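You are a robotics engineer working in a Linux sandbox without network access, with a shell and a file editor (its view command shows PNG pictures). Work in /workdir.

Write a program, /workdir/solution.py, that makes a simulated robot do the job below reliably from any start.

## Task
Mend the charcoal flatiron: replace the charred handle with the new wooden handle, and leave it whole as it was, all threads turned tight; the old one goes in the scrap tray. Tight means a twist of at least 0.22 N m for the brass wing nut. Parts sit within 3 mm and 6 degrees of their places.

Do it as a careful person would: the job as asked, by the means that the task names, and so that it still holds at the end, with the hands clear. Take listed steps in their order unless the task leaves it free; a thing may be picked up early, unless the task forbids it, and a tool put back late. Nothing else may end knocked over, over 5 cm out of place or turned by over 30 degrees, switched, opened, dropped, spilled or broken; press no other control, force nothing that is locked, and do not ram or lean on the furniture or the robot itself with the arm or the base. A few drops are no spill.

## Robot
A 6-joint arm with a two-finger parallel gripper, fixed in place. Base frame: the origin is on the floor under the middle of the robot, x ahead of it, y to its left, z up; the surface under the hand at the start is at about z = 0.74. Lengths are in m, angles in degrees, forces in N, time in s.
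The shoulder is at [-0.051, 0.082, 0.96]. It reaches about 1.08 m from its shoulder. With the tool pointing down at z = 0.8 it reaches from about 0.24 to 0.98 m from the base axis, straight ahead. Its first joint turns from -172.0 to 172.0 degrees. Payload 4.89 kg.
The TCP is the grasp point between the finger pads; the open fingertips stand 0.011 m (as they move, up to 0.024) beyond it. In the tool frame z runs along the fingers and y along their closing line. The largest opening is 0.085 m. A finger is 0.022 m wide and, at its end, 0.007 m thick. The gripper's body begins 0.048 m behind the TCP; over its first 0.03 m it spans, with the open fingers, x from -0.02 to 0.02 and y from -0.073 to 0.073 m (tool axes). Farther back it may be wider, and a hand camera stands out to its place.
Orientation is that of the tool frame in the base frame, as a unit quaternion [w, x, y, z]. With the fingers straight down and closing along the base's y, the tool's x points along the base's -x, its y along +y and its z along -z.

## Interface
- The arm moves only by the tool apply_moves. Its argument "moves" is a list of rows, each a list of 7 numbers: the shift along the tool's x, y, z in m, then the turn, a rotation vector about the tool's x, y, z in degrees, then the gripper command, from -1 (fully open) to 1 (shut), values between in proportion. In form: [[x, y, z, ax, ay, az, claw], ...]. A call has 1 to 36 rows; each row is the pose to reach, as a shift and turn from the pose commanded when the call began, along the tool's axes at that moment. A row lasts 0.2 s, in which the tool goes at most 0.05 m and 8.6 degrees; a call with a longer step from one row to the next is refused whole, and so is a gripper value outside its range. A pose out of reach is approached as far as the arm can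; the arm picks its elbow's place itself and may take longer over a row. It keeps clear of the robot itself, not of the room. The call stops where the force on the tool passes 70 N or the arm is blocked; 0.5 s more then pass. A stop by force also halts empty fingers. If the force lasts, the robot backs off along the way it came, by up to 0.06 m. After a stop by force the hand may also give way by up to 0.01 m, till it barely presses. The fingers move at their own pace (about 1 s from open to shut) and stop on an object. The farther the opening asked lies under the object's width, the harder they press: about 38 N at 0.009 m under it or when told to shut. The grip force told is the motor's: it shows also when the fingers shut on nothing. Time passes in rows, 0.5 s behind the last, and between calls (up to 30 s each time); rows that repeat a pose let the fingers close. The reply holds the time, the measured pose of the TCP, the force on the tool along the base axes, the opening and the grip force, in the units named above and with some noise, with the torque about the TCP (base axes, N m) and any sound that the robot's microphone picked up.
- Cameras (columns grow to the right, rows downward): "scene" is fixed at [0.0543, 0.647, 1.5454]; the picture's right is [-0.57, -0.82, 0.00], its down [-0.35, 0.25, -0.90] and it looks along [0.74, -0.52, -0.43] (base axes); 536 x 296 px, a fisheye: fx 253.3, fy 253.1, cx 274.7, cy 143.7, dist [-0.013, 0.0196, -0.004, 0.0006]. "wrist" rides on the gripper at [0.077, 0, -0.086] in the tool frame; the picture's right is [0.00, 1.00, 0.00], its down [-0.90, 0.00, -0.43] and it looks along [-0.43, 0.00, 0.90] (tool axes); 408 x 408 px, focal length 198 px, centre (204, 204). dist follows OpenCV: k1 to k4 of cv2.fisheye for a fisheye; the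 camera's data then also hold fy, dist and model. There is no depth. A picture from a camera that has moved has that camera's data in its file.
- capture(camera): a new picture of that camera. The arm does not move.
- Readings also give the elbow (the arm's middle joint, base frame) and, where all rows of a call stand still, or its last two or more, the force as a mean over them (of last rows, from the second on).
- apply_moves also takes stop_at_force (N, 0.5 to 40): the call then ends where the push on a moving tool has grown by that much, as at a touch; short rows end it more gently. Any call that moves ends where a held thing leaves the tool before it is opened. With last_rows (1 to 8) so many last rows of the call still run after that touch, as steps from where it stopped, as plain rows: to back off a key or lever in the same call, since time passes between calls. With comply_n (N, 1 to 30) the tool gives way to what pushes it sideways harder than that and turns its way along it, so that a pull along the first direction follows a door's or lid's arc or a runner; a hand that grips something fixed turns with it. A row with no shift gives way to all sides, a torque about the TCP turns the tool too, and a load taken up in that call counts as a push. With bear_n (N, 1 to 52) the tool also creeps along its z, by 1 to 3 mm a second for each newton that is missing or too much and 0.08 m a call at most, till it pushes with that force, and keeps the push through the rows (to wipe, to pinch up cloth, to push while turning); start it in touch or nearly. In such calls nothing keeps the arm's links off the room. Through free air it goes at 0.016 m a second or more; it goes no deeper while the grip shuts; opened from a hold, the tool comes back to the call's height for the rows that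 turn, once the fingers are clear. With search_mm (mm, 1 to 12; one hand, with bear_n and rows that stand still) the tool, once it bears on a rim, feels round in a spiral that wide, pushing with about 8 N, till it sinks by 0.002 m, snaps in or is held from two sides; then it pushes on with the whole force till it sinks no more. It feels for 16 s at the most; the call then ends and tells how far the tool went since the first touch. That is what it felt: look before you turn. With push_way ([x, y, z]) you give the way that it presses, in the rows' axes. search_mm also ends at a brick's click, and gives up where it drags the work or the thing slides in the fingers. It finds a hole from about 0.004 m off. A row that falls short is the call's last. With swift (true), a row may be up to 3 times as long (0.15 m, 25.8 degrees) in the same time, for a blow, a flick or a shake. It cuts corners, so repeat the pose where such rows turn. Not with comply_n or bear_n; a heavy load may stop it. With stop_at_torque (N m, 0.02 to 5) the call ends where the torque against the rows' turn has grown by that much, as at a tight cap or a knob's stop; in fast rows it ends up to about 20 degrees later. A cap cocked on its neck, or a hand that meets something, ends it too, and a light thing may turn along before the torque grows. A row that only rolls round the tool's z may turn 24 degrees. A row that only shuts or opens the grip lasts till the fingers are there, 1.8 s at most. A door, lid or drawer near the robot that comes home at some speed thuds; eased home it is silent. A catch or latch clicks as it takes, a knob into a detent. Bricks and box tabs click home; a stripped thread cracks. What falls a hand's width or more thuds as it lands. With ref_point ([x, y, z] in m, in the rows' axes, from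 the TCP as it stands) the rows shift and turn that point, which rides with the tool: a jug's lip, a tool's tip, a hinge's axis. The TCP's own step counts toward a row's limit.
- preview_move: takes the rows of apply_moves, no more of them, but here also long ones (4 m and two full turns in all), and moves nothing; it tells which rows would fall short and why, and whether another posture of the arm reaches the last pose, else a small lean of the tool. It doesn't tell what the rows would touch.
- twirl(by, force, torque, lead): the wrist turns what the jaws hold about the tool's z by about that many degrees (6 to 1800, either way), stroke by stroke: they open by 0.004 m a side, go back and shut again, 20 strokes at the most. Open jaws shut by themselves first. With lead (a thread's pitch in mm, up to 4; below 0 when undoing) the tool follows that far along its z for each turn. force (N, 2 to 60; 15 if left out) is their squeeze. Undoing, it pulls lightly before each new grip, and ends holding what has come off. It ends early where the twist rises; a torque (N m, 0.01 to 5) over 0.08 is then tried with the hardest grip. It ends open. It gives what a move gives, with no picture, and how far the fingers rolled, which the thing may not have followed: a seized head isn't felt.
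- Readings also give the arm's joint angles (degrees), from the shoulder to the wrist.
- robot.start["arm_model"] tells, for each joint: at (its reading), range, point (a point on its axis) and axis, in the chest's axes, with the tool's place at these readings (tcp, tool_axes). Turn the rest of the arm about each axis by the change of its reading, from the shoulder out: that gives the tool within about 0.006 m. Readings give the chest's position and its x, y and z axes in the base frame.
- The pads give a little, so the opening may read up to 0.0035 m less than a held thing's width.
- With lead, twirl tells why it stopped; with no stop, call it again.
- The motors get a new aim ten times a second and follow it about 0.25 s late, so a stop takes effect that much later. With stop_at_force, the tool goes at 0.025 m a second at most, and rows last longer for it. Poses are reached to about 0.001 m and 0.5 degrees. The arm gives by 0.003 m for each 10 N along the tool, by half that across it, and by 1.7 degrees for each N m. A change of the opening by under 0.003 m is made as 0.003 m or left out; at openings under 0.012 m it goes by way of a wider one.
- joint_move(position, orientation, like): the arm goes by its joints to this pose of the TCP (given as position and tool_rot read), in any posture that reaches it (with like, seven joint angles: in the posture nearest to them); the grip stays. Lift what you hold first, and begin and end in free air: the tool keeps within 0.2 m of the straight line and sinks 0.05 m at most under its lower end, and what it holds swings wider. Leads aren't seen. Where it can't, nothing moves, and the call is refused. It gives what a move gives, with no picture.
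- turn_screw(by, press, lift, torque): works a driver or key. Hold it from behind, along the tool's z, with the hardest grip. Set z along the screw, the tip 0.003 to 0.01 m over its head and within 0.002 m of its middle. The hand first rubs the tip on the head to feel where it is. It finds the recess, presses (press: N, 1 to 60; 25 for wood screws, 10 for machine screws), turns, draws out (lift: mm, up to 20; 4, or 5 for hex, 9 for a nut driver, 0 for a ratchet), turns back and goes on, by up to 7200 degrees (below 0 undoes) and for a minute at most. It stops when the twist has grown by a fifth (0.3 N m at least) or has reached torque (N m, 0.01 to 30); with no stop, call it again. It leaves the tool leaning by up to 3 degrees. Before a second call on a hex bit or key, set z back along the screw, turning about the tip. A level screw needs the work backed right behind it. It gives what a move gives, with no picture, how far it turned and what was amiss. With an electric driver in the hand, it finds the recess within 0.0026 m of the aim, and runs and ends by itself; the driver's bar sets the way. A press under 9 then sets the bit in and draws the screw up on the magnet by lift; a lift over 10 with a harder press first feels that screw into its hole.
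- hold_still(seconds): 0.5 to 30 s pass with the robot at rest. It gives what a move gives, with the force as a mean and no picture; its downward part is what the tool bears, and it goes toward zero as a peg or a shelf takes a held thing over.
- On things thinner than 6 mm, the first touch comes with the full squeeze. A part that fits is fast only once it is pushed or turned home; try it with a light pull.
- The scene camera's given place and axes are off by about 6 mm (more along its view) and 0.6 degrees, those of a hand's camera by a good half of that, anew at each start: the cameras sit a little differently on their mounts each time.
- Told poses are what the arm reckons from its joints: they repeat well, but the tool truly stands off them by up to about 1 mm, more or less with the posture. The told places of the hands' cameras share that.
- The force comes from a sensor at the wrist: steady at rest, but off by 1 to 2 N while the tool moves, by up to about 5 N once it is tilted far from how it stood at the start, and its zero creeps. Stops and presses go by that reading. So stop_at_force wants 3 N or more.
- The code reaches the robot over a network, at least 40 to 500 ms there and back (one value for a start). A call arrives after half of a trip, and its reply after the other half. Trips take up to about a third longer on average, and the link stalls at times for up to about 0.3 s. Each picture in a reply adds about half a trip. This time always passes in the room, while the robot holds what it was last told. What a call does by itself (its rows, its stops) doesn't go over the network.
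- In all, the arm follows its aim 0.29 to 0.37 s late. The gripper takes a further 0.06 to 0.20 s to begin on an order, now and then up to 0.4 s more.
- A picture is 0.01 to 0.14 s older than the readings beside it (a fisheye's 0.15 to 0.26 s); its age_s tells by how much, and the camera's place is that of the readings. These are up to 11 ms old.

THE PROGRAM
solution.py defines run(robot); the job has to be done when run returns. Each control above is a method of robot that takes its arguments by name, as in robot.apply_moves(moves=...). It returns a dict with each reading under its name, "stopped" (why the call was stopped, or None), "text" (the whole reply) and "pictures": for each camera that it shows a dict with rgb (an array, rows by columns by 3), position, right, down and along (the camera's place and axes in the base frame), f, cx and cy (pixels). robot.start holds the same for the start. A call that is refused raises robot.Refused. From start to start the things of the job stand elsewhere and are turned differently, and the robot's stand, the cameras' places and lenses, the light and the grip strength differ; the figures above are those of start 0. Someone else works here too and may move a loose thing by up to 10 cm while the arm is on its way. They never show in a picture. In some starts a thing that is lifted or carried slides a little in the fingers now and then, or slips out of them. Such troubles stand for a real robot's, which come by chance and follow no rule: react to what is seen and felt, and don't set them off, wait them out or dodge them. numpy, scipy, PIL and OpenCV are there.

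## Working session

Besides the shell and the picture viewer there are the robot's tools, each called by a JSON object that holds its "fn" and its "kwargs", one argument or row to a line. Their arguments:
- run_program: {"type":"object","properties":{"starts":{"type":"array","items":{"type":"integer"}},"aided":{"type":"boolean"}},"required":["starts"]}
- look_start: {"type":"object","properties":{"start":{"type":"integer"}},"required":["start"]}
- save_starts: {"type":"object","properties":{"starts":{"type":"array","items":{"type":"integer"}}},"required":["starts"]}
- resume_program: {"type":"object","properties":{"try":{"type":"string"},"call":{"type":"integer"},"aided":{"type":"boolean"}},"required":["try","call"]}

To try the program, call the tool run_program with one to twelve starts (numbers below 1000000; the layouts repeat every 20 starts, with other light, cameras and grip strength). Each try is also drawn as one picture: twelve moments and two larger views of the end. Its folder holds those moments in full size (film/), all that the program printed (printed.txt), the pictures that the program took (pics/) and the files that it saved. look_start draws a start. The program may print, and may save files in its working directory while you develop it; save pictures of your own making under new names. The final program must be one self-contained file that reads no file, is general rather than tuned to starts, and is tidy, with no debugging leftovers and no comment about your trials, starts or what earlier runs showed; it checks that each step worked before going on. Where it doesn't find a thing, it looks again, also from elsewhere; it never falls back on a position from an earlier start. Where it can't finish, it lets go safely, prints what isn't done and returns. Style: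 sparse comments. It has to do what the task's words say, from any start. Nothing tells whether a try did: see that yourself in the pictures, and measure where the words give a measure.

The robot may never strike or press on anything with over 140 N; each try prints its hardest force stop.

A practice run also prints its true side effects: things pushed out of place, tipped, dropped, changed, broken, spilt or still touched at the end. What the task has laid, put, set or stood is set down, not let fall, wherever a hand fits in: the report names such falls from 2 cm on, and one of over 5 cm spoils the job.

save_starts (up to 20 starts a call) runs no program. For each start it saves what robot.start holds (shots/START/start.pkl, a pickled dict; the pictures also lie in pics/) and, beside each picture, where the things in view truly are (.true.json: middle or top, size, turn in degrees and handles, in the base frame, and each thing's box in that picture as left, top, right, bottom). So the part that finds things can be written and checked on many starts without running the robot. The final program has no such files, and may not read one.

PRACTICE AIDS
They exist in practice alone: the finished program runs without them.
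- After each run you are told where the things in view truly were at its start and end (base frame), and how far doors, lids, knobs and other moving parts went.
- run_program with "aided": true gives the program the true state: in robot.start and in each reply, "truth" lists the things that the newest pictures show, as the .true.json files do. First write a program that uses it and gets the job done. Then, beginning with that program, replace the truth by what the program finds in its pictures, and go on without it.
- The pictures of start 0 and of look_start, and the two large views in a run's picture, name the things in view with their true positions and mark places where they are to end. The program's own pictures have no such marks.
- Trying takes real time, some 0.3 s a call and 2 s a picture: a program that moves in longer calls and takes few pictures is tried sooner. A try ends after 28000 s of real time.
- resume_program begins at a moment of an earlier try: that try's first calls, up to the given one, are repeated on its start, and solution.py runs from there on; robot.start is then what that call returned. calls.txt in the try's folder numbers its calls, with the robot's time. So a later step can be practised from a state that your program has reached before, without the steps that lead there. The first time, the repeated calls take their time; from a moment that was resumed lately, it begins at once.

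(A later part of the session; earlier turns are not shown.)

```bash
cd /workdir && cut -c1-220 runs/013_start0/log.txt | head -230
```

```text
#2 SHOT 0 find_iron.look
#3 t3 find_iron.look_from.travel.move p[ 261.1  495.1 1040.3] y-0.1 l0.1 j54 F[0.2 0.2 0.2] M0.02 o85.2 g0
#4 t4 find_iron.look_from.travel.roll p[ 261.2  495.2 1039.9] y65.4 l0.0 j-12 F[ 0.2 -0.3  1.1] M0.01 o85.2 g0
#5 t6 find_iron.look_from.travel.move p[ 244.   614.5 1039.8] y73.2 l0.1 j-12 F[-0.1 -1.2  0.6] M0.0 o85.2 g0
#7 SHOT 1 find_iron.look_from.look
#8 t10 calibrate.survey.overview.look_from.travel.move p[ 425.4  626.7 1033.1] y89.7 l0.3 j-41 F[ 0.1 -0.4  0.4] M0.0 o85.2 g0
#10 SHOT 2 calibrate.survey.overview.look_from.look
      fit work board p[417.1 644.3 747. ] y0.2 t0.0 s0.92  TRUE d[-2.9 -0.7  1. ] y0.0 t0
      fit new handle p[124.6 684.8 743.1] y159.5 t3.3 s0.66  TRUE d[-5.   0.2 -8.5] y159.0 t0
      fit new handle p[ 54.3 711.6 739.8] y160.8 t3.7 s0.28  TRUE d[-75.   26.7 -11.8] y159.0 t0
      fit new handle p[195.1 656.  750.9] y155.0 t7.4 s0.29  TRUE d[ 65.5 -30.2  -0.8] y159.0 t0
      iron flatiron p[424.3 654.8 867. ] y-179.9 t0.0 s0.92  TRUE d[-2.5 -0.3 -1.8] y0.0 t0 | tray scrap tray p[655.  651.5 747. ] y0.0 t0.0 s0.00
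#11 t15 calibrate.look_from.travel.roll p[ 425.3  626.3 1033.6] y-175.8 l0.2 j-135 F[-0.7 -0.2  0.6] M0.0 o85.2 g0
#12 t16 calibrate.look_from.travel.move p[484.1 655.1 952.5] y-177.4 l0.1 j-135 F[-0.4 -0.7  0.2] M0.0 o85.2 g0
#14 SHOT 3 calibrate.look_from.look
#15 t19 calibrate.look_from.travel.roll p[483.9 655.  952.3] y91.7 l0.2 j-44 F[-0.2 -0.3 -0.1] M0.0 o85.2 g0
#16 t21 calibrate.look_from.travel.move p[364.  654.8 952.4] y99.3 l0.4 j-45 F[ 0.1 -0.1  1.2] M0.0 o85.2 g0
#18 SHOT 4 calibrate.look_from.look
#19 t24 calibrate.look_from.travel.roll p[364.  654.8 952.4] y9.8 l0.3 j45 F[0.  0.1 0.5] M0.0 o85.2 g0
#20 t25 calibrate.look_from.travel.move p[364.  654.8 952.5] y9.3 l0.3 j45 F[-0.2  0.1  0.4] M0.0 o85.2 g0
#22 SHOT 5 calibrate.look_from.look
#23 t28 calibrate.look_from.travel.roll p[364.1 654.9 952. ] y-80.3 l0.1 j135 F[-0.2  0.2  0.7] M-0.02 o85.2 g0
#24 t30 calibrate.look_from.travel.move p[484.8 655.3 952.1] y-87.9 l0.3 j135 F[-0.3 -0.9  0.3] M-0.01 o85.2 g0
#26 SHOT 6 calibrate.look_from.look
#27 t34 calibrate.move p[425.7 654.5 951.7] y-87.9 l0.1 j138 F[ 0.7 -0.8  0. ] M0.01 o0.0 g30
#28 t35 calibrate.move p[425.7 654.6 929.8] y-87.9 l0.1 j138 F[-0.3 -0.1  0.2] M0.0 o0.0 g30
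#29 t38 calibrate.touch.move p[425.9 654.6 917.2] y-87.9 l0.1 j138 F[ 0.  -0.4  1.9] M0.02 o0.0 g31 stopped in row 11: force
#30 t40 calibrate.touch.bear.move p[425.9 654.6 917.2] y-87.9 l0.1 j138 F[ 0.  -0.7  3.7] M0.03 o0.0 g28
#31 t41 calibrate.rise.move p[425.7 654.4 944.8] y-87.9 l0.1 j138 F[ 0.3 -0.6  0.1] M-0.02 o0.0 g31
      iron flatiron p[426.1 654.5 872. ] y179.9 t0.0 s0.95  TRUE d[-0.7 -0.5  3.2] y0.0 t0 | tray scrap tray p[655.  651.5 747. ] y0.0 t0.0 s0.00
      eye [[-0.00445948326800564, -0.8994791133526683, -0.4369410001948552], [0.9999830390860823, -0.0023742916820874965, -0.005318296641910127], [0.0037462713656861713, -0.43695730613105266, 0.8994744454788854]] [0.0798
#32 t42 <lambda>.remove_nut.survey.overview.look_from.travel.rise.move p[425.4 654.6 952. ] y-87.9 l0.1 j138 F[ 0.2 -0.4 -0.1] M-0.01 o0.0 g31
#33 t45 <lambda>.remove_nut.survey.overview.look_from.travel.roll p[425.9 654.3 952. ] y87.2 l0.3 j-37 F[-0.4 -0.8  0.4] M-0.01 o0.0 g31
#34 t46 <lambda>.remove_nut.survey.overview.look_from.travel.move p[ 426.1  624.3 1040.7] y90.2 l0.4 j-41 F[-0.4 -0.1  0.2] M-0.01 o69.6 g0
#36 SHOT 7 <lambda>.remove_nut.survey.overview.look_from.look
      fit work board p[420.7 645.1 752. ] y-0.1 t0.0 s0.97  TRUE d[0.7 0.1 6. ] y0.0 t0
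      fit new handle p[127.4 687.  747. ] y159.1 t2.9 s0.66  TRUE d[-2.3  2.5 -4.7] y159.0 t0
      fit new handle p[ 60.  715.8 746.2] y155.9 t6.7 s0.28  TRUE d[-69.7  29.6  -5.5] y159.0 t0
      fit new handle p[197.1 655.3 756. ] y155.8 t10.7 s0.21  TRUE d[ 68.6 -28.5   4.2] y159.0 t0
      iron flatiron p[426.1 654.7 872. ] y179.9 t0.0 s0.92  TRUE d[-0.7 -0.2  3.2] y0.0 t0 | tray scrap tray p[656.8 651.4 752. ] y0.0 t0.0 s0.00
#37 t51 <lambda>.remove_nut.look_at_stud.look_from.travel.move p[494.3 654.5 951.7] y90.2 l0.3 j-44 F[-0.5 -0.4  0.7] M0.0 o47.1 g0
#38 t52 <lambda>.remove_nut.look_at_stud.look_from.travel.move p[494.3 654.3 941.7] y90.0 l0.3 j-44 F[-0.3 -0.4  0.3] M0.0 o47.1 g0
#40 SHOT 8 <lambda>.remove_nut.look_at_stud.look_from.look
      iron flatiron p[426.1 654.4 872. ] y-180.0 t0.0 s0.94  TRUE d[-0.7 -0.6  3.2] y0.0 t0 | tray scrap tray p[656.8 651.4 752. ] y0.0 t0.0 s0.00
      fit wing nut p[493.8 654.3 887.4] y-179.7 t0.0 s0.68  TRUE d[-0.2 -0.7 -0.7] y0.0 t0
#41 t59 <lambda>.remove_nut.stroke p[494.  654.7 917. ] y64.5 l0.3 j-18 F[1.2 2.5 2.3] M-0.04 o13.5 g38
#42 t62 <lambda>.remove_nut.let_go_and_look.jaws p[494.  654.8 917. ] y64.6 l0.3 j-18 F[ 0.  -0.3  0.2] M0.0 o46.8 g0
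#43 t63 <lambda>.remove_nut.let_go_and_look.move p[494.1 654.5 931.8] y64.1 l0.3 j-17 F[-0.4 -0.7 -0.1] M-0.02 o46.8 g0
#45 SHOT 9 <lambda>.remove_nut.let_go_and_look.look
      iron flatiron p[426.  654.6 872. ] y179.8 t0.0 s0.93  TRUE d[-0.8 -0.4  3.2] y0.0 t0 | tray scrap tray p[656.8 651.4 752. ] y0.0 t0.0 s0.00
      fit wing nut p[493.7 654.5 886.8] y-135.9 t0.0 s0.64  TRUE d[-0.3 -0.5 -1.3] y42.0 t0
#46 t70 <lambda>.remove_nut.stroke p[493.8 654.6 916.9] y133.9 l0.3 j-87 F[-0.4 -0.7  0.6] M-0.01 o35.7 g32
#47 t72 <lambda>.remove_nut.bear.move p[493.8 654.6 916.9] y133.9 l0.3 j-87 F[-0.1 -0.4 -2.1] M0.0 o35.7 g32
#48 t74 <lambda>.remove_nut.bear.move p[493.8 654.6 916.9] y133.9 l0.3 j-87 F[-0.2 -0.6 -7.6] M-0.01 o35.7 g32
#49 t74 <lambda>.remove_nut.move p[493.8 654.6 916.9] y133.9 l0.3 j-87 F[-0.9 -1.2  1.3] M-0.01 o35.7 g33
#50 t81 <lambda>.remove_nut.stroke p[493.8 654.6 916.9] y134.1 l0.2 j-87 F[-0.5 -0.9 -2.7] M-0.01 o35.7 g30
#51 t82 <lambda>.remove_nut.move p[493.9 654.6 916.9] y134.1 l0.2 j-87 F[-0.5 -0.9  1.9] M0.0 o35.7 g31
#52 t89 <lambda>.remove_nut.stroke p[494.  654.4 916.7] y133.9 l0.1 j-87 F[-0.8 -1.  -2.8] M-0.01 o35.7 g37
#53 t90 <lambda>.remove_nut.move p[494.  654.4 916.7] y133.9 l0.1 j-87 F[-0.9 -1.1  0.5] M0.0 o35.7 g37
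#54 t97 <lambda>.remove_nut.stroke p[493.7 654.9 917.6] y133.9 l0.0 j-87 F[-0.7 -0.8 -2.7] M0.01 o35.7 g30
#55 t98 <lambda>.remove_nut.move p[493.7 654.9 917.6] y133.9 l0.0 j-87 F[-0.8 -0.8  0.1] M0.0 o35.7 g31
#56 t105 <lambda>.remove_nut.stroke p[493.9 654.6 917.5] y133.9 l0.1 j-87 F[-0.2 -0.5 -5.9] M-0.02 o35.7 g37
#57 t106 <lambda>.remove_nut.move p[493.9 654.6 917.5] y133.9 l0.1 j-87 F[-0.4 -0.7  0.1] M-0.01 o35.7 g37
#58 t113 <lambda>.remove_nut.stroke p[493.7 654.9 918.4] y133.9 l0.1 j-87 F[-0.1  0.1 -2.8] M-0.01 o35.7 g30
#59 t114 <lambda>.remove_nut.move p[493.7 654.9 918.4] y133.9 l0.1 j-87 F[-0.8 -0.8  0.4] M0.0 o35.7 g31
#60 t121 <lambda>.remove_nut.stroke p[493.6 654.9 918.9] y134.0 l0.3 j-87 F[-0.2  0.1 -2.6] M-0.01 o35.7 g37
#61 t122 <lambda>.remove_nut.move p[493.6 654.9 918.9] y134.0 l0.1 j-87 F[-0.7 -0.9  0.3] M0.0 o35.7 g38
#62 t129 <lambda>.remove_nut.stroke p[494.  654.3 918.9] y133.8 l0.1 j-87 F[ 0.1 -0.2 -5.5] M-0.02 o35.7 g31
#63 t130 <lambda>.remove_nut.move p[494.  654.3 918.9] y133.8 l0.1 j-87 F[-0.3 -0.6  0.1] M-0.01 o35.7 g31
#64 t137 <lambda>.remove_nut.stroke p[493.5 655.  920. ] y134.1 l0.1 j-88 F[-0.  -0.2 -2.5] M-0.03 o35.7 g37
#65 t138 <lambda>.remove_nut.move p[493.5 655.  920. ] y134.1 l0.2 j-88 F[-0.1 -0.8  0.6] M-0.03 o35.7 g38
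#66 t145 <lambda>.remove_nut.stroke p[493.5 654.9 920.4] y134.1 l0.1 j-87 F[-0.8 -0.9 -3.1] M-0.02 o35.7 g30
#67 t146 <lambda>.remove_nut.move p[493.5 654.9 920.4] y134.1 l0.1 j-87 F[-0.5 -0.8 -0.1] M-0.02 o35.7 g30
#68 t153 <lambda>.remove_nut.stroke p[494.  654.6 921.2] y134.1 l0.2 j-88 F[ 0.  -0.3 -2.1] M-0.01 o35.7 g37
#69 t155 <lambda>.remove_nut.bear.move p[494.  654.6 921.2] y134.1 l0.2 j-88 F[-0.1 -0.6 -4.8] M-0.01 o35.7 g37
#70 t156 <lambda>.remove_nut.move p[494.  654.6 921.2] y134.1 l0.2 j-88 F[-0.6 -1.   0.7] M-0.01 o35.7 g37
#71 t162 <lambda>.remove_nut.stroke p[493.8 654.6 922.4] y133.9 l0.3 j-87 F[-0.2 -0.4 -0.1] M-0.01 o35.7 g30
#72 t164 <lambda>.remove_nut.bear.move p[493.6 654.7 924.1] y133.9 l0.3 j-87 F[ 0.2 -0.4  0.2] M-0.01 o35.7 g31
#73 t166 <lambda>.remove_nut.bear.move p[493.9 654.5 925. ] y133.9 l0.3 j-87 F[ 0.2 -0.6 -0. ] M-0.02 o35.7 g31
#74 t167 <lambda>.remove_nut.bear.move p[493.9 654.5 927.2] y133.9 l0.3 j-87 F[ 0.2 -0.7 -0. ] M-0.02 o35.7 g30
#75 t170 <lambda>.remove_nut.move p[493.4 654.2 936.6] y133.9 l0.3 j-87 F[ 0.1 -0.3 -0.4] M-0.04 o35.7 g31
#76 t171 <lambda>.remove_nut.rise.move p[493.4 654.2 951.7] y133.9 l0.3 j-87 F[ 0.  -0.6 -0.5] M-0.02 o35.7 g30
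#78 SHOT 10 <lambda>.remove_nut.look_at_held.look
      fit wing nut p[493.8 653.7 923.7] y43.5 t2.5 s0.92  TRUE d[-0.4  0.1 -1.4] y43.0 t0
      held [ 0.7 -0.  27.9] [ 126.3 -125.3   -2. ]
#79 t174 <lambda>.remove_nut.put_aside.set_down.travel.move p[371.8 543.7 951.6] y90.3 l2.6 j-43 F[ 0.2 -0.2  0.2] M-0.01 o35.7 g30
#80 t176 <lambda>.remove_nut.put_aside.set_down.travel.move p[371.9 543.9 819.6] y90.4 l2.6 j-43 F[ 0.4 -0.4  0.7] M0.0 o35.7 g30
#81 t178 <lambda>.remove_nut.put_aside.set_down.move p[371.7 543.7 791.9] y90.3 l2.3 j-43 F[0.3 0.  0.6] M0.0 o35.7 g30
#82 t180 <lambda>.remove_nut.put_aside.set_down.touch.move p[371.6 543.7 779.5] y90.3 l2.3 j-43 F[ 0.3 -0.6  1. ] M0.0 o35.7 g31 stopped in row 12: force
#83 t182 <lambda>.remove_nut.put_aside.set_down.touch.bear.move p[371.7 543.7 779.5] y90.3 l2.3 j-43 F[ 0.2 -0.7  3.4] M0.0 o35.7 g31
#84 t183 <lambda>.remove_nut.put_aside.set_down.move p[371.7 543.7 779.5] y90.3 l2.3 j-43 F[ 0.3 -0.7  3.5] M0.01 o35.7 g30
#85 t185 <lambda>.remove_nut.put_aside.set_down.jaws p[371.8 543.9 778.4] y90.3 l2.3 j-43 F[ 0.4 -0.6  1.2] M0.0 o47.7 g0
#86 t187 <lambda>.remove_nut.put_aside.set_down.move p[371.1 540.8 848.3] y90.3 l2.3 j-43 F[-0.1 -0.3  0. ] M-0.03 o47.7 g0
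#87 t188 <lambda>.remove_nut.survey.overview.look_from.travel.rise.move p[371.1 541.  952.7] y90.3 l2.3 j-43 F[ 0.1 -0.2  0.1] M-0.03 o47.7 g0
#88 t190 <lambda>.remove_nut.survey.overview.look_from.travel.move p[ 425.8  624.  1039.8] y89.8 l0.2 j-41 F[-0.2 -0.9 -0.2] M-0.02 o85.2 g0
#90 SHOT 11 <lambda>.remove_nut.survey.overview.look_from.look
      fit work board p[419.5 644.9 752. ] y-0.2 t0.0 s0.93  TRUE d[-0.5 -0.1  6. ] y0.0 t0
      fit new handle p[126.7 687.  747.9] y159.2 t3.2 s0.66  TRUE d[-2.9  2.5 -3.7] y159.0 t0
      fit new handle p[ 62.  716.1 744.8] y154.4 t6.0 s0.33  TRUE d[-67.1  30.4  -6.9] y159.0 t0
      fit new handle p[198.3 655.9 755.6] y154.3 t4.1 s0.25  TRUE d[ 68.9 -29.5   4. ] y159.0 t0
      fit wing nut p[372.2 544.4 752.4] y169.3 t0.9 s0.50  TRUE d[ 0.3 -0.5  0.2] y-1.0 t0
      iron flatiron p[425.7 654.6 872. ] y179.8 t0.0 s0.92  TRUE d[-1.1 -0.4  3.2] y0.0 t0 | tray scrap tray p[656.4 648.3 752. ] y0.0 t0.0 s0.00
#91 t195 <lambda>.remove_nut.look_at_stud.look_from.travel.move p[357.3 654.3 952.2] y89.8 l0.2 j-35 F[0.1 0.  0.4] M0.0 o47.1 g0
#92 t196 <lambda>.remove_nut.look_at_stud.look_from.travel.move p[357.4 654.5 942.1] y89.8 l0.2 j-35 F[ 0.1 -0.2  0.6] M0.01 o47.1 g0
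#94 SHOT 12 <lambda>.remove_nut.look_at_stud.look_from.look
      iron flatiron p[425.7 654.1 872. ] y179.7 t0.0 s0.92  TRUE d[-1.1 -0.8  3.2] y0.0 t0 | tray scrap tray p[656.4 648.3 752. ] y0.0 t0.0 s0.00
      fit wing nut p[357.9 654.2 888.2] y-178.3 t0.0 s0.75  TRUE d[-0.1 -0.8  0. ] y0.0 t0
#95 t202 <lambda>.remove_nut.stroke p[358.  654.7 917.5] y65.7 l0.2 j-11 F[-0.4 -0.   3.1] M-0.04 o13.5 g38
#96 t204 <lambda>.remove_nut.let_go_and_look.jaws p[357.9 654.6 916.7] y65.7 l0.2 j-11 F[0.2 0.1 1. ] M-0.01 o47.7 g0
#97 t206 <lambda>.remove_nut.let_go_and_look.move p[357.9 654.5 931.3] y65.7 l0.2 j-11 F[-0.4 -0.4 -0.3] M-0.02 o47.7 g0
#99 SHOT 13 <lambda>.remove_nut.let_go_and_look.look
      iron flatiron p[426.5 654.2 872. ] y179.8 t0.0 s0.91  TRUE d[-0.3 -0.8  3.2] y0.0 t0 | tray scrap tray p[656.4 648.3 752. ] y0.0 t0.0 s0.00
      fit wing nut p[358.1 654.5 886.7] y-134.4 t0.0 s0.62  TRUE d[ 0.1 -0.5 -1.4] y43.0 t0
#100 t213 <lambda>.remove_nut.stroke p[357.8 654.6 916.1] y135.4 l0.1 j-81 F[ 0.2 -0.3 -2.8] M-0.01 o35.7 g34
#101 t214 <lambda>.remove_nut.move p[357.8 654.6 916.1] y135.4 l0.1 j-81 F[ 0.1 -0.2  0.1] M0.0 o35.7 g33
#102 t221 <lambda>.remove_nut.stroke p[357.7 654.7 916.1] y135.5 l0.2 j-81 F[-0.3 -1.4 -3. ] M-0.01 o35.7 g30
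#103 t222 <lambda>.remove_nut.move p[357.7 654.8 916.1] y135.5 l0.3 j-81 F[-0.1 -0.4  0.6] M-0.01 o35.7 g30
#104 t229 <lambda>.remove_nut.stroke p[358.  654.8 916.9] y135.3 l0.0 j-81 F[-0.2 -0.9 -3.2] M-0.02 o35.7 g37
#105 t230 <lambda>.remove_nut.move p[358.  654.8 916.9] y135.3 l0.0 j-81 F[-0.2 -1.2  0. ] M-0.01 o35.7 g38
#106 t237 <lambda>.remove_nut.stroke p[358.1 654.8 917. ] y135.3 l0.1 j-81 F[-0.2 -0.8 -5.7] M-0.03 o35.7 g30
#107 t238 <lambda>.remove_nut.move p[358.1 654.8 917. ] y135.3 l0.1 j-81 F[-0.3 -1.   0.3] M-0.01 o35.7 g31
#108 t245 <lambda>.remove_nut.stroke p[357.9 654.7 918.1] y135.3 l0.3 j-80 F[-0.7 -0.9 -2.6] M-0.02 o35.7 g37
#109 t246 <lambda>.remove_nut.move p[357.9 654.7 918. ] y135.3 l0.3 j-80 F[-0.7 -0.9  0.5] M-0.02 o35.7 g38
#110 t253 <lambda>.remove_nut.stroke p[358.1 654.6 918.5] y135.4 l0.0 j-81 F[-0.1 -0.9 -3. ] M-0.03 o35.7 g30
#111 t254 <lambda>.remove_nut.move p[358.1 654.6 918.4] y135.4 l0.0 j-81 F[-0.3 -0.7  0.3] M-0.03 o35.7 g31
#112 t261 <lambda>.remove_nut.stroke p[357.6 654.8 919.2] y135.4 l0.2 j-81 F[-1.  -1.4 -3. ] M-0.01 o35.7 g37
#113 t262 <lambda>.remove_nut.move p[357.6 654.8 919.2] y135.4 l0.2 j-81 F[-0.4 -1.2 -0.2] M-0.01 o35.7 g38
#114 t269 <lambda>.remove_nut.stroke p[357.8 654.7 919.3] y135.4 l0.0 j-81 F[-0.8 -1.  -4.2] M-0.02 o35.7 g30
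#115 t270 <lambda>.remove_nut.move p[357.8 654.7 919.2] y135.4 l0.0 j-81 F[-0.6 -1.2 -0.4] M-0.02 o35.7 g30
#116 t277 <lambda>.remove_nut.stroke p[357.9 654.5 920.2] y135.5 l0.2 j-81 F[-0.2 -0.8 -2.8] M-0.04 o35.7 g38
#117 t278 <lambda>.remove_nut.move p[357.9 654.5 920.2] y135.5 l0.2 j-81 F[-0.2 -0.7  0.5] M-0.03 o35.7 g37
#118 t284 <lambda>.remove_nut.stroke p[358.  654.5 920.3] y135.4 l0.1 j-81 F[-0.2 -0.9 -6. ] M-0.03 o35.7 g30
#119 t286 <lambda>.remove_nut.move p[358.  654.5 920.3] y135.4 l0.0 j-81 F[-0.7 -1.4  0.1] M-0.02 o35.7 g30
#120 t293 <lambda>.remove_nut.stroke p[357.9 654.6 921.2] y135.4 l0.2 j-81 F[-0.5 -0.9 -2.7] M-0.03 o35.7 g37
#121 t294 <lambda>.remove_nut.move p[357.8 654.6 921.1] y135.4 l0.2 j-81 F[-0.4 -0.8  0.5] M-0.03 o35.7 g38
#122 t301 <lambda>.remove_nut.stroke p[358.  654.9 923. ] y135.7 l0.2 j-81 F[ 0.1 -0.2  0. ] M-0.02 o35.7 g30
#123 t302 <lambda>.remove_nut.bear.move p[357.8 654.7 923.7] y135.6 l0.2 j-81 F[ 0.2 -0.4 -0.2] M-0.01 o35.7 g30
#124 t304 <lambda>.remove_nut.bear.move p[357.9 654.7 925.9] y135.6 l0.2 j-81 F[-0.2 -0.1 -0.4] M-0.02 o35.7 g30
#125 t306 <lambda>.remove_nut.bear.move p[357.7 655.  926.7] y135.6 l0.2 j-81 F[-0.3 -0.4 -0.3] M-0.02 o35.7 g30
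#126 t308 <lambda>.remove_nut.move p[357.8 655.  937.4] y135.6 l0.2 j-81 F[-0.1 -0.6 -0.4] M-0.03 o35.7 g30
#127 t309 <lambda>.remove_nut.rise.move p[357.6 654.8 951.8] y135.6 l0.2 j-81 F[-0.1  0.  -0.4] M-0.03 o35.7 g30
#129 SHOT 14 <lambda>.remove_nut.look_at_held.look
      fit wing nut p[357.6 654.7 924.1] y44.9 t0.9 s0.90  TRUE d[-0.3 -0.2 -1.1] y44.0 t0
      held [-0.   0.1 27.8] [ 127.7 -126.2    1. ]
#130 t312 <lambda>.remove_nut.put_aside.set_down.travel.move p[370.7 544.5 951.7] y90.3 l0.7 j-42 F[-0.4  0.2  0.7] M-0.01 o35.7 g31
#131 t314 <lambda>.remove_nut.put_aside.set_down.travel.move p[370.1 545.3 819.9] y90.4 l0.7 j-42 F[-0.1 -0.5  0. ] M0.0 o35.7 g31
#132 t316 <lambda>.remove_nut.put_aside.set_down.move p[370.5 545.2 793. ] y90.4 l0.8 j-42 F[ 0.5 -0.3  2. ] M0.0 o35.7 g30
#133 t317 <lambda>.remove_nut.put_aside.set_down.touch.move p[370.7 545.2 792.6] y90.4 l0.6 j-42 F[ 0.3 -0.2  0.8] M-0.01 o35.7 g38 stopped in row 3: force
#134 t319 <lambda>.remove_nut.put_aside.set_down.touch.bear.move p[371.  545.2 792.5] y90.4 l0.7 j-42 F[ 0.3 -0.2  3. ] M-0.01 o35.7 g38
#135 t320 <lambda>.remove_nut.put_aside.set_down.touch.bear.move p[371.  545.2 792.5] y90.4 l0.7 j-42 F[-0.1 -0.6  5.5] M-0.01 o35.7 g37
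#136 t322 <lambda>.remove_nut.put_aside.set_down.move p[371.1 545.2 792.5] y90.4 l0.7 j-42 F[ 0.3 -0.5  5.5] M0.0 o35.7 g37
#137 t324 <lambda>.remove_nut.put_aside.set_down.jaws p[371.1 545.2 792.5] y90.4 l0.7 j-42 F[ 0.3 -0.2  0.7] M0.0 o47.1 g0
#138 t326 <lambda>.remove_nut.put_aside.set_down.move p[369.6 545.1 860.5] y90.4 l0.7 j-42 F[ 0.3 -0.6 -0.3] M-0.04 o47.1 g0
#139 t327 scrap_old_handle.find_handle.overviews.survey.overview.look_from.travel.rise.move p[369.4 544.9 952.4] y90.4 l0.7 j-42 F[ 0.3 -0.7 -0.4] M-0.03 o47.1 g0
#140 t329 scrap_old_handle.find_handle.overviews.survey.overview.look_from.travel.move p[ 426.   624.2 1040.5] y89.9 l0.3 j-41 F[-0.9 -0.6  0.2] M-0.03 o85.2 g0
#142 SHOT 15 scrap_old_handle.find_handle.overviews.survey.overview.look_from.look
      fit work board p[419.5 644.4 752. ] y-0.2 t0.0 s0.91  TRUE d[-0.5 -0.6  6. ] y0.0 t0
      fit new handle p[127.3 686.2 748.6] y159.0 t3.2 s0.63  TRUE d[-2.4  1.7 -3. ] y159.0 t0
      fit new handle p[ 60.2 713.1 743.2] y160.4 t4.7 s0.26  TRUE d[-69.   27.9  -8.4] y159.0 t0
      fit new handle p[199.7 656.7 755.9] y157.2 t7.8 s0.21  TRUE d[ 71.1 -28.3   4.2] y159.0 t0
      fit wing nut p[370.9 544.7 752.9] y172.7 t0.5 s0.55  TRUE d[-1.2 -0.4  0.8] y-1.0 t0
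      iron flatiron p[425.7 654.3 872. ] y179.9 t0.0 s0.92  TRUE d[-1.1 -0.7  3.2] y0.0 t0 | tray scrap tray p[656.4 651.  752. ] y0.0 t0.0 s0.00
      fit charred handle p[717.9 622.9 747.1] y85.3 t30.2 s0.19  TRUE d[ 296.1  -31.7 -125.9] y0.0 t0
      fit charred handle p[721.1 713.  751.8] y94.3 t17.6 s0.21  TRUE d[ 297.3   57.8 -120.3] y0.0 t0
      fit charred handle p[426.3 653.2 869.8] y-0.5 t12.5 s0.85  TRUE d[-0.9  0.5 -2. ] y0.0 t0
      fit charred handle p[422.2 659.  858.4] y-0.7 t6.7 s0.85  TRUE d[ -5.    5.2 -13.3] y0.0 t0
#143 t334 scrap_old_handle.find_handle.look_from.travel.move p[425.7 606.7 959.8] y89.5 l0.2 j-41 F[0.5 0.  0.6] M0.0 o85.2 g0
#145 SHOT 16 scrap_old_handle.find_handle.look_from.look
#146 t337 scrap_old_handle.find_handle.look_from.travel.move p[426.8 765.  959.4] y89.5 l0.3 j-34 F[-0.1 -0.1 -0.2] M-0.01 o85.2 g0
#148 SHOT 17 scrap_old_handle.find_handle.look_from.look
      fit charred handle p[426.7 653.3 871.6] y-0.1 t5.1 s0.83  TRUE d[-0.3 -0.8 -0.1] y0.0 t0
#149 t341 scrap_old_handle.take_handle.take.travel.roll p[427.4 765.9 959.4] y-169.9 l0.3 j-135 F[-0.3 -0.4 -0.2] M-0.01 o85.2 g0
#150 t342 scrap_old_handle.take_handle.take.travel.move p[442.5 654.8 951.9] y179.9 l15.3 j-135 F[-0.4 -0.9  0.2] M-0.05 o47.1 g0
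#151 t343 scrap_old_handle.take_handle.take.travel.move p[443.5 654.4 948. ] y179.9 l15.3 j-135 F[-0.5 -0.6  0.4] M-0.04 o47.1 g0
#153 SHOT 18 scrap_old_handle.take_handle.take.look
      fit charred handle p[426.  654.5 870.4] y179.9 t0.0 s0.86  TRUE d[-1.  -0.5 -1.2] y0.0 t0
#154 t346 scrap_old_handle.take_handle.take.move p[439.5 654.3 932.4] y179.9 l15.3 j-135 F[-0.1 -0.9  0.5] M-0.05 o47.1 g0
#155 t348 scrap_old_handle.take_handle.take.move p[430.5 654.6 898.4] y179.9 l15.2 j-134 F[-0.4 -0.8  0.5] M-0.06 o47.1 g0
#156 t350 scrap_old_handle.take_handle.take.jaws p[430.3 654.7 898.1] y179.9 l15.1 j-134 F[-0.2 -0.9  1.2] M-0.06 o27.9 g38
#157 t353 scrap_old_handle.take_handle.move p[429.9 654.7 928. ] y179.9 l14.9 j-134 F[-0.5 -1.  -0.2] M-0.09 o27.9 g37
#158 t354 scrap_old_handle.travel.rise.move p[429.8 654.5 952. ] y179.9 l14.9 j-134 F[-0.3 -1.  -1.1] M-0.08 o27.9 g38
#159 t355 scrap_old_handle.travel.roll p[430.1 654.9 951.8] y99.5 l15.0 j-54 F[-0.5 -0.7 -0.3] M-0.06 o27.9 g38
#160 t357 scrap_old_handle.travel.move p[657.1 647.  952.2] y89.8 l15.0 j-54 F[ 0.5 -0.7  0.2] M0.01 o27.9 g38
#162 SHOT 19 scrap_old_handle.look_at_held.look
      fit charred handle p[656.6 652.3 926. ] y89.7 t2.3 s0.78  TRUE d[-0.2  0.9 -0.6] y-90.0 t0
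      fit charred handle p[656.8 652.6 928. ] y89.4 t4.4 s0.85  TRUE d[0.1 0.8 1.3] y-90.0 t0
      held [ 1.1 -0.2 24.9] [   0.9 -169.2    1.9]
#163 t360 scrap_old_handle.set_down.travel.move p[653.4 648.4 952.2] y90.6 l10.8 j-53 F[ 0.7 -0.8 -0.5] M0.01 o27.9 g37
#164 t362 scrap_old_handle.set_down.travel.move p[653.5 648.4 820.8] y90.6 l10.8 j-54 F[ 0.7 -0.6 -0.1] M0.02 o27.9 g37
#165 t364 scrap_old_handle.set_down.move p[653.2 648.1 792.4] y90.6 l10.8 j-54 F[ 0.8 -0.6  0.1] M0.02 o27.9 g38
#166 t366 scrap_old_handle.set_down.touch.move p[653.6 648.4 787.7] y90.8 l11.2 j-54 F[ 0.6 -0.6  1.1] M0.01 o27.9 g38 stopped in row 6: force
#167 t367 scrap_old_handle.set_down.touch.bear.move p[653.2 648.3 788. ] y90.8 l11.1 j-54 F[ 1.5 -0.3  3. ] M0.01 o27.9 g38
#168 t368 scrap_old_handle.set_down.move p[653.2 648.2 787.9] y90.8 l11.1 j-54 F[1.7 0.  3.5] M0.0 o27.9 g37
#169 t370 scrap_old_handle.set_down.jaws p[653.2 648.1 786.7] y90.8 l11.1 j-54 F[ 0.9 -0.7  1.2] M0.01 o46.8 g0
#170 t372 scrap_old_handle.set_down.move p[651.2 634.8 855.8] y90.8 l11.2 j-54 F[ 0.9 -0.6  0.8] M-0.01 o46.8 g0
#172 SHOT 20 scrap_old_handle.look
      fit charred handle p[652.5 651.6 754. ] y89.7 t3.3 s0.86  TRUE d[-0.4  0.1 -1.6] y-90.0 t0
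#173 t375 fit_new_handle.find_handle.overviews.survey.overview.look_from.travel.rise.move p[651.3 635.1 952.3] y90.6 l10.8 j-54 F[ 1.1 -0.3  0. ] M-0.01 o46.8 g0
#174 t377 fit_new_handle.find_handle.overviews.survey.overview.look_from.travel.move p[ 425.6  623.8 1040.2] y90.0 l0.1 j-41 F[ 0.1 -0.7 -0.1] M-0.02 o84.9 g0
#176 SHOT 21 fit_new_handle.find_handle.overviews.survey.overview.look_from.look
      fit work board p[419.6 644.6 752. ] y-0.1 t0.0 s0.93  TRUE d[-0.4 -0.4  6. ] y0.0 t0
      fit new handle p[127.1 686.3 748.3] y159.3 t3.0 s0.67  TRUE d[-2.6  1.8 -3.3] y159.0 t0
      fit new handle p[ 60.4 713.8 744.5] y156.6 t6.4 s0.24  TRUE d[-69.1  27.8  -7.2] y159.0 t0
      fit new handle p[199.4 657.2 755.9] y157.2 t7.2 s0.24  TRUE d[ 70.7 -28.    4.2] y159.0 t0
      fit wing nut p[370.9 544.9 752.2] y172.7 t0.6 s0.62  TRUE d[-1.  -0.1  0.1] y-1.0 t0
      iron flatiron p[425.8 654.4 872. ] y179.9 t0.0 s0.92  TRUE d[-1.  -0.6  3.2] y0.0 t0 | tray scrap tray p[656.5 651.1 752. ] y0.0 t0.0 s0.00
      fit new handle p[127.1 686.3 748.3] y159.3 t3.0 s0.67  TRUE d[-2.6  1.8 -3.3] y159.0 t0
      fit new handle p[ 60.4 713.8 744.5] y156.6 t6.4 s0.24  TRUE d[-69.1  27.8  -7.2] y159.0 t0
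      fit new handle p[199.4 657.2 755.9] y157.2 t7.2 s0.24  TRUE d[ 70.7 -28.    4.2] y159.0 t0
      fit new handle p[0. 0. 0.] y0.0 t0.0 s0.00
      fit new handle p[0. 0. 0.] y0.0 t0.0 s0.00
#177 t384 fit_new_handle.find_handle.look_from.travel.move p[ 82.1 567.8 952.2] y69.6 l0.4 j5 F[0.7 0.  0.1] M-0.01 o84.9 g0
#179 SHOT 22 fit_new_handle.find_handle.look_from.look
#180 t388 fit_new_handle.find_handle.look_from.travel.move p[174.8 811.3 950.6] y69.1 l0.3 j3 F[ 0.1 -1.   0. ] M-0.01 o84.9 g0
#182 SHOT 23 fit_new_handle.find_handle.look_from.look
      fit new handle p[129.3 684.1 752.1] y158.9 t3.2 s0.85  TRUE d[-0.5 -0.4  0.4] y159.0 t0
#183 t391 fit_new_handle.take_handle.take.travel.roll p[175.1 811.4 951.3] y158.4 l0.4 j-86 F[-0.2 -0.3  0. ] M-0.03 o84.9 g0
#184 t393 fit_new_handle.take_handle.take.travel.move p[130.1 684.1 951.6] y159.0 l0.2 j-86 F[ 0.4 -0.2  0.3] M-0.02 o46.8 g0
#185 t394 fit_new_handle.take_handle.take.travel.move p[130.1 684.4 828.4] y159.0 l0.2 j-86 F[-0.6 -0.2  0.4] M-0.01 o46.8 g0
#187 SHOT 24 fit_new_handle.take_handle.take.look
      fit new handle p[129.8 683.8 751.8] y159.0 t3.2 s0.94  TRUE d[-0.1 -0.6  0.2] y159.0 t0
#188 t397 fit_new_handle.take_handle.take.move p[130.3 684.4 812.7] y159.0 l0.1 j-86 F[ 0.  -0.1  1.2] M0.0 o46.8 g0
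#189 t400 fit_new_handle.take_handle.take.move p[130.2 684.8 777.7] y159.0 l0.2 j-86 F[ 0.2 -0.2  0.8] M0.0 o46.8 g0
#190 t402 fit_new_handle.take_handle.take.jaws p[130.3 684.8 777.9] y159.0 l0.1 j-86 F[ 0.3 -0.1  1. ] M0.0 o27.9 g38
#191 t404 fit_new_handle.take_handle.move p[129.8 683.9 807.9] y159.0 l0.1 j-86 F[-0.4  0.  -0.7] M-0.03 o27.9 g38
#192 t406 fit_new_handle.travel.rise.move p[130.2 684.2 952.2] y159.0 l0.1 j-86 F[ 0.1 -0.1  0.1] M-0.03 o27.9 g38
#193 t408 fit_new_handle.travel.move p[426.2 653.5 952.5] y179.8 l3.1 j-130 F[-0.2 -0.1 -0.5] M-0.02 o27.9 g38
#194 t409 fit_new_handle.travel.move p[426.1 653.7 933.4] y179.7 l3.1 j-130 F[ 0.4 -0.7  0. ] M0.0 o27.9 g38
#196 SHOT 25 fit_new_handle.look_at_held.look
      fit new handle p[425.6 654.4 905.8] y179.7 t1.3 s0.78  TRUE d[-0.2 -0.7 -1.8] y180.0 t3
```

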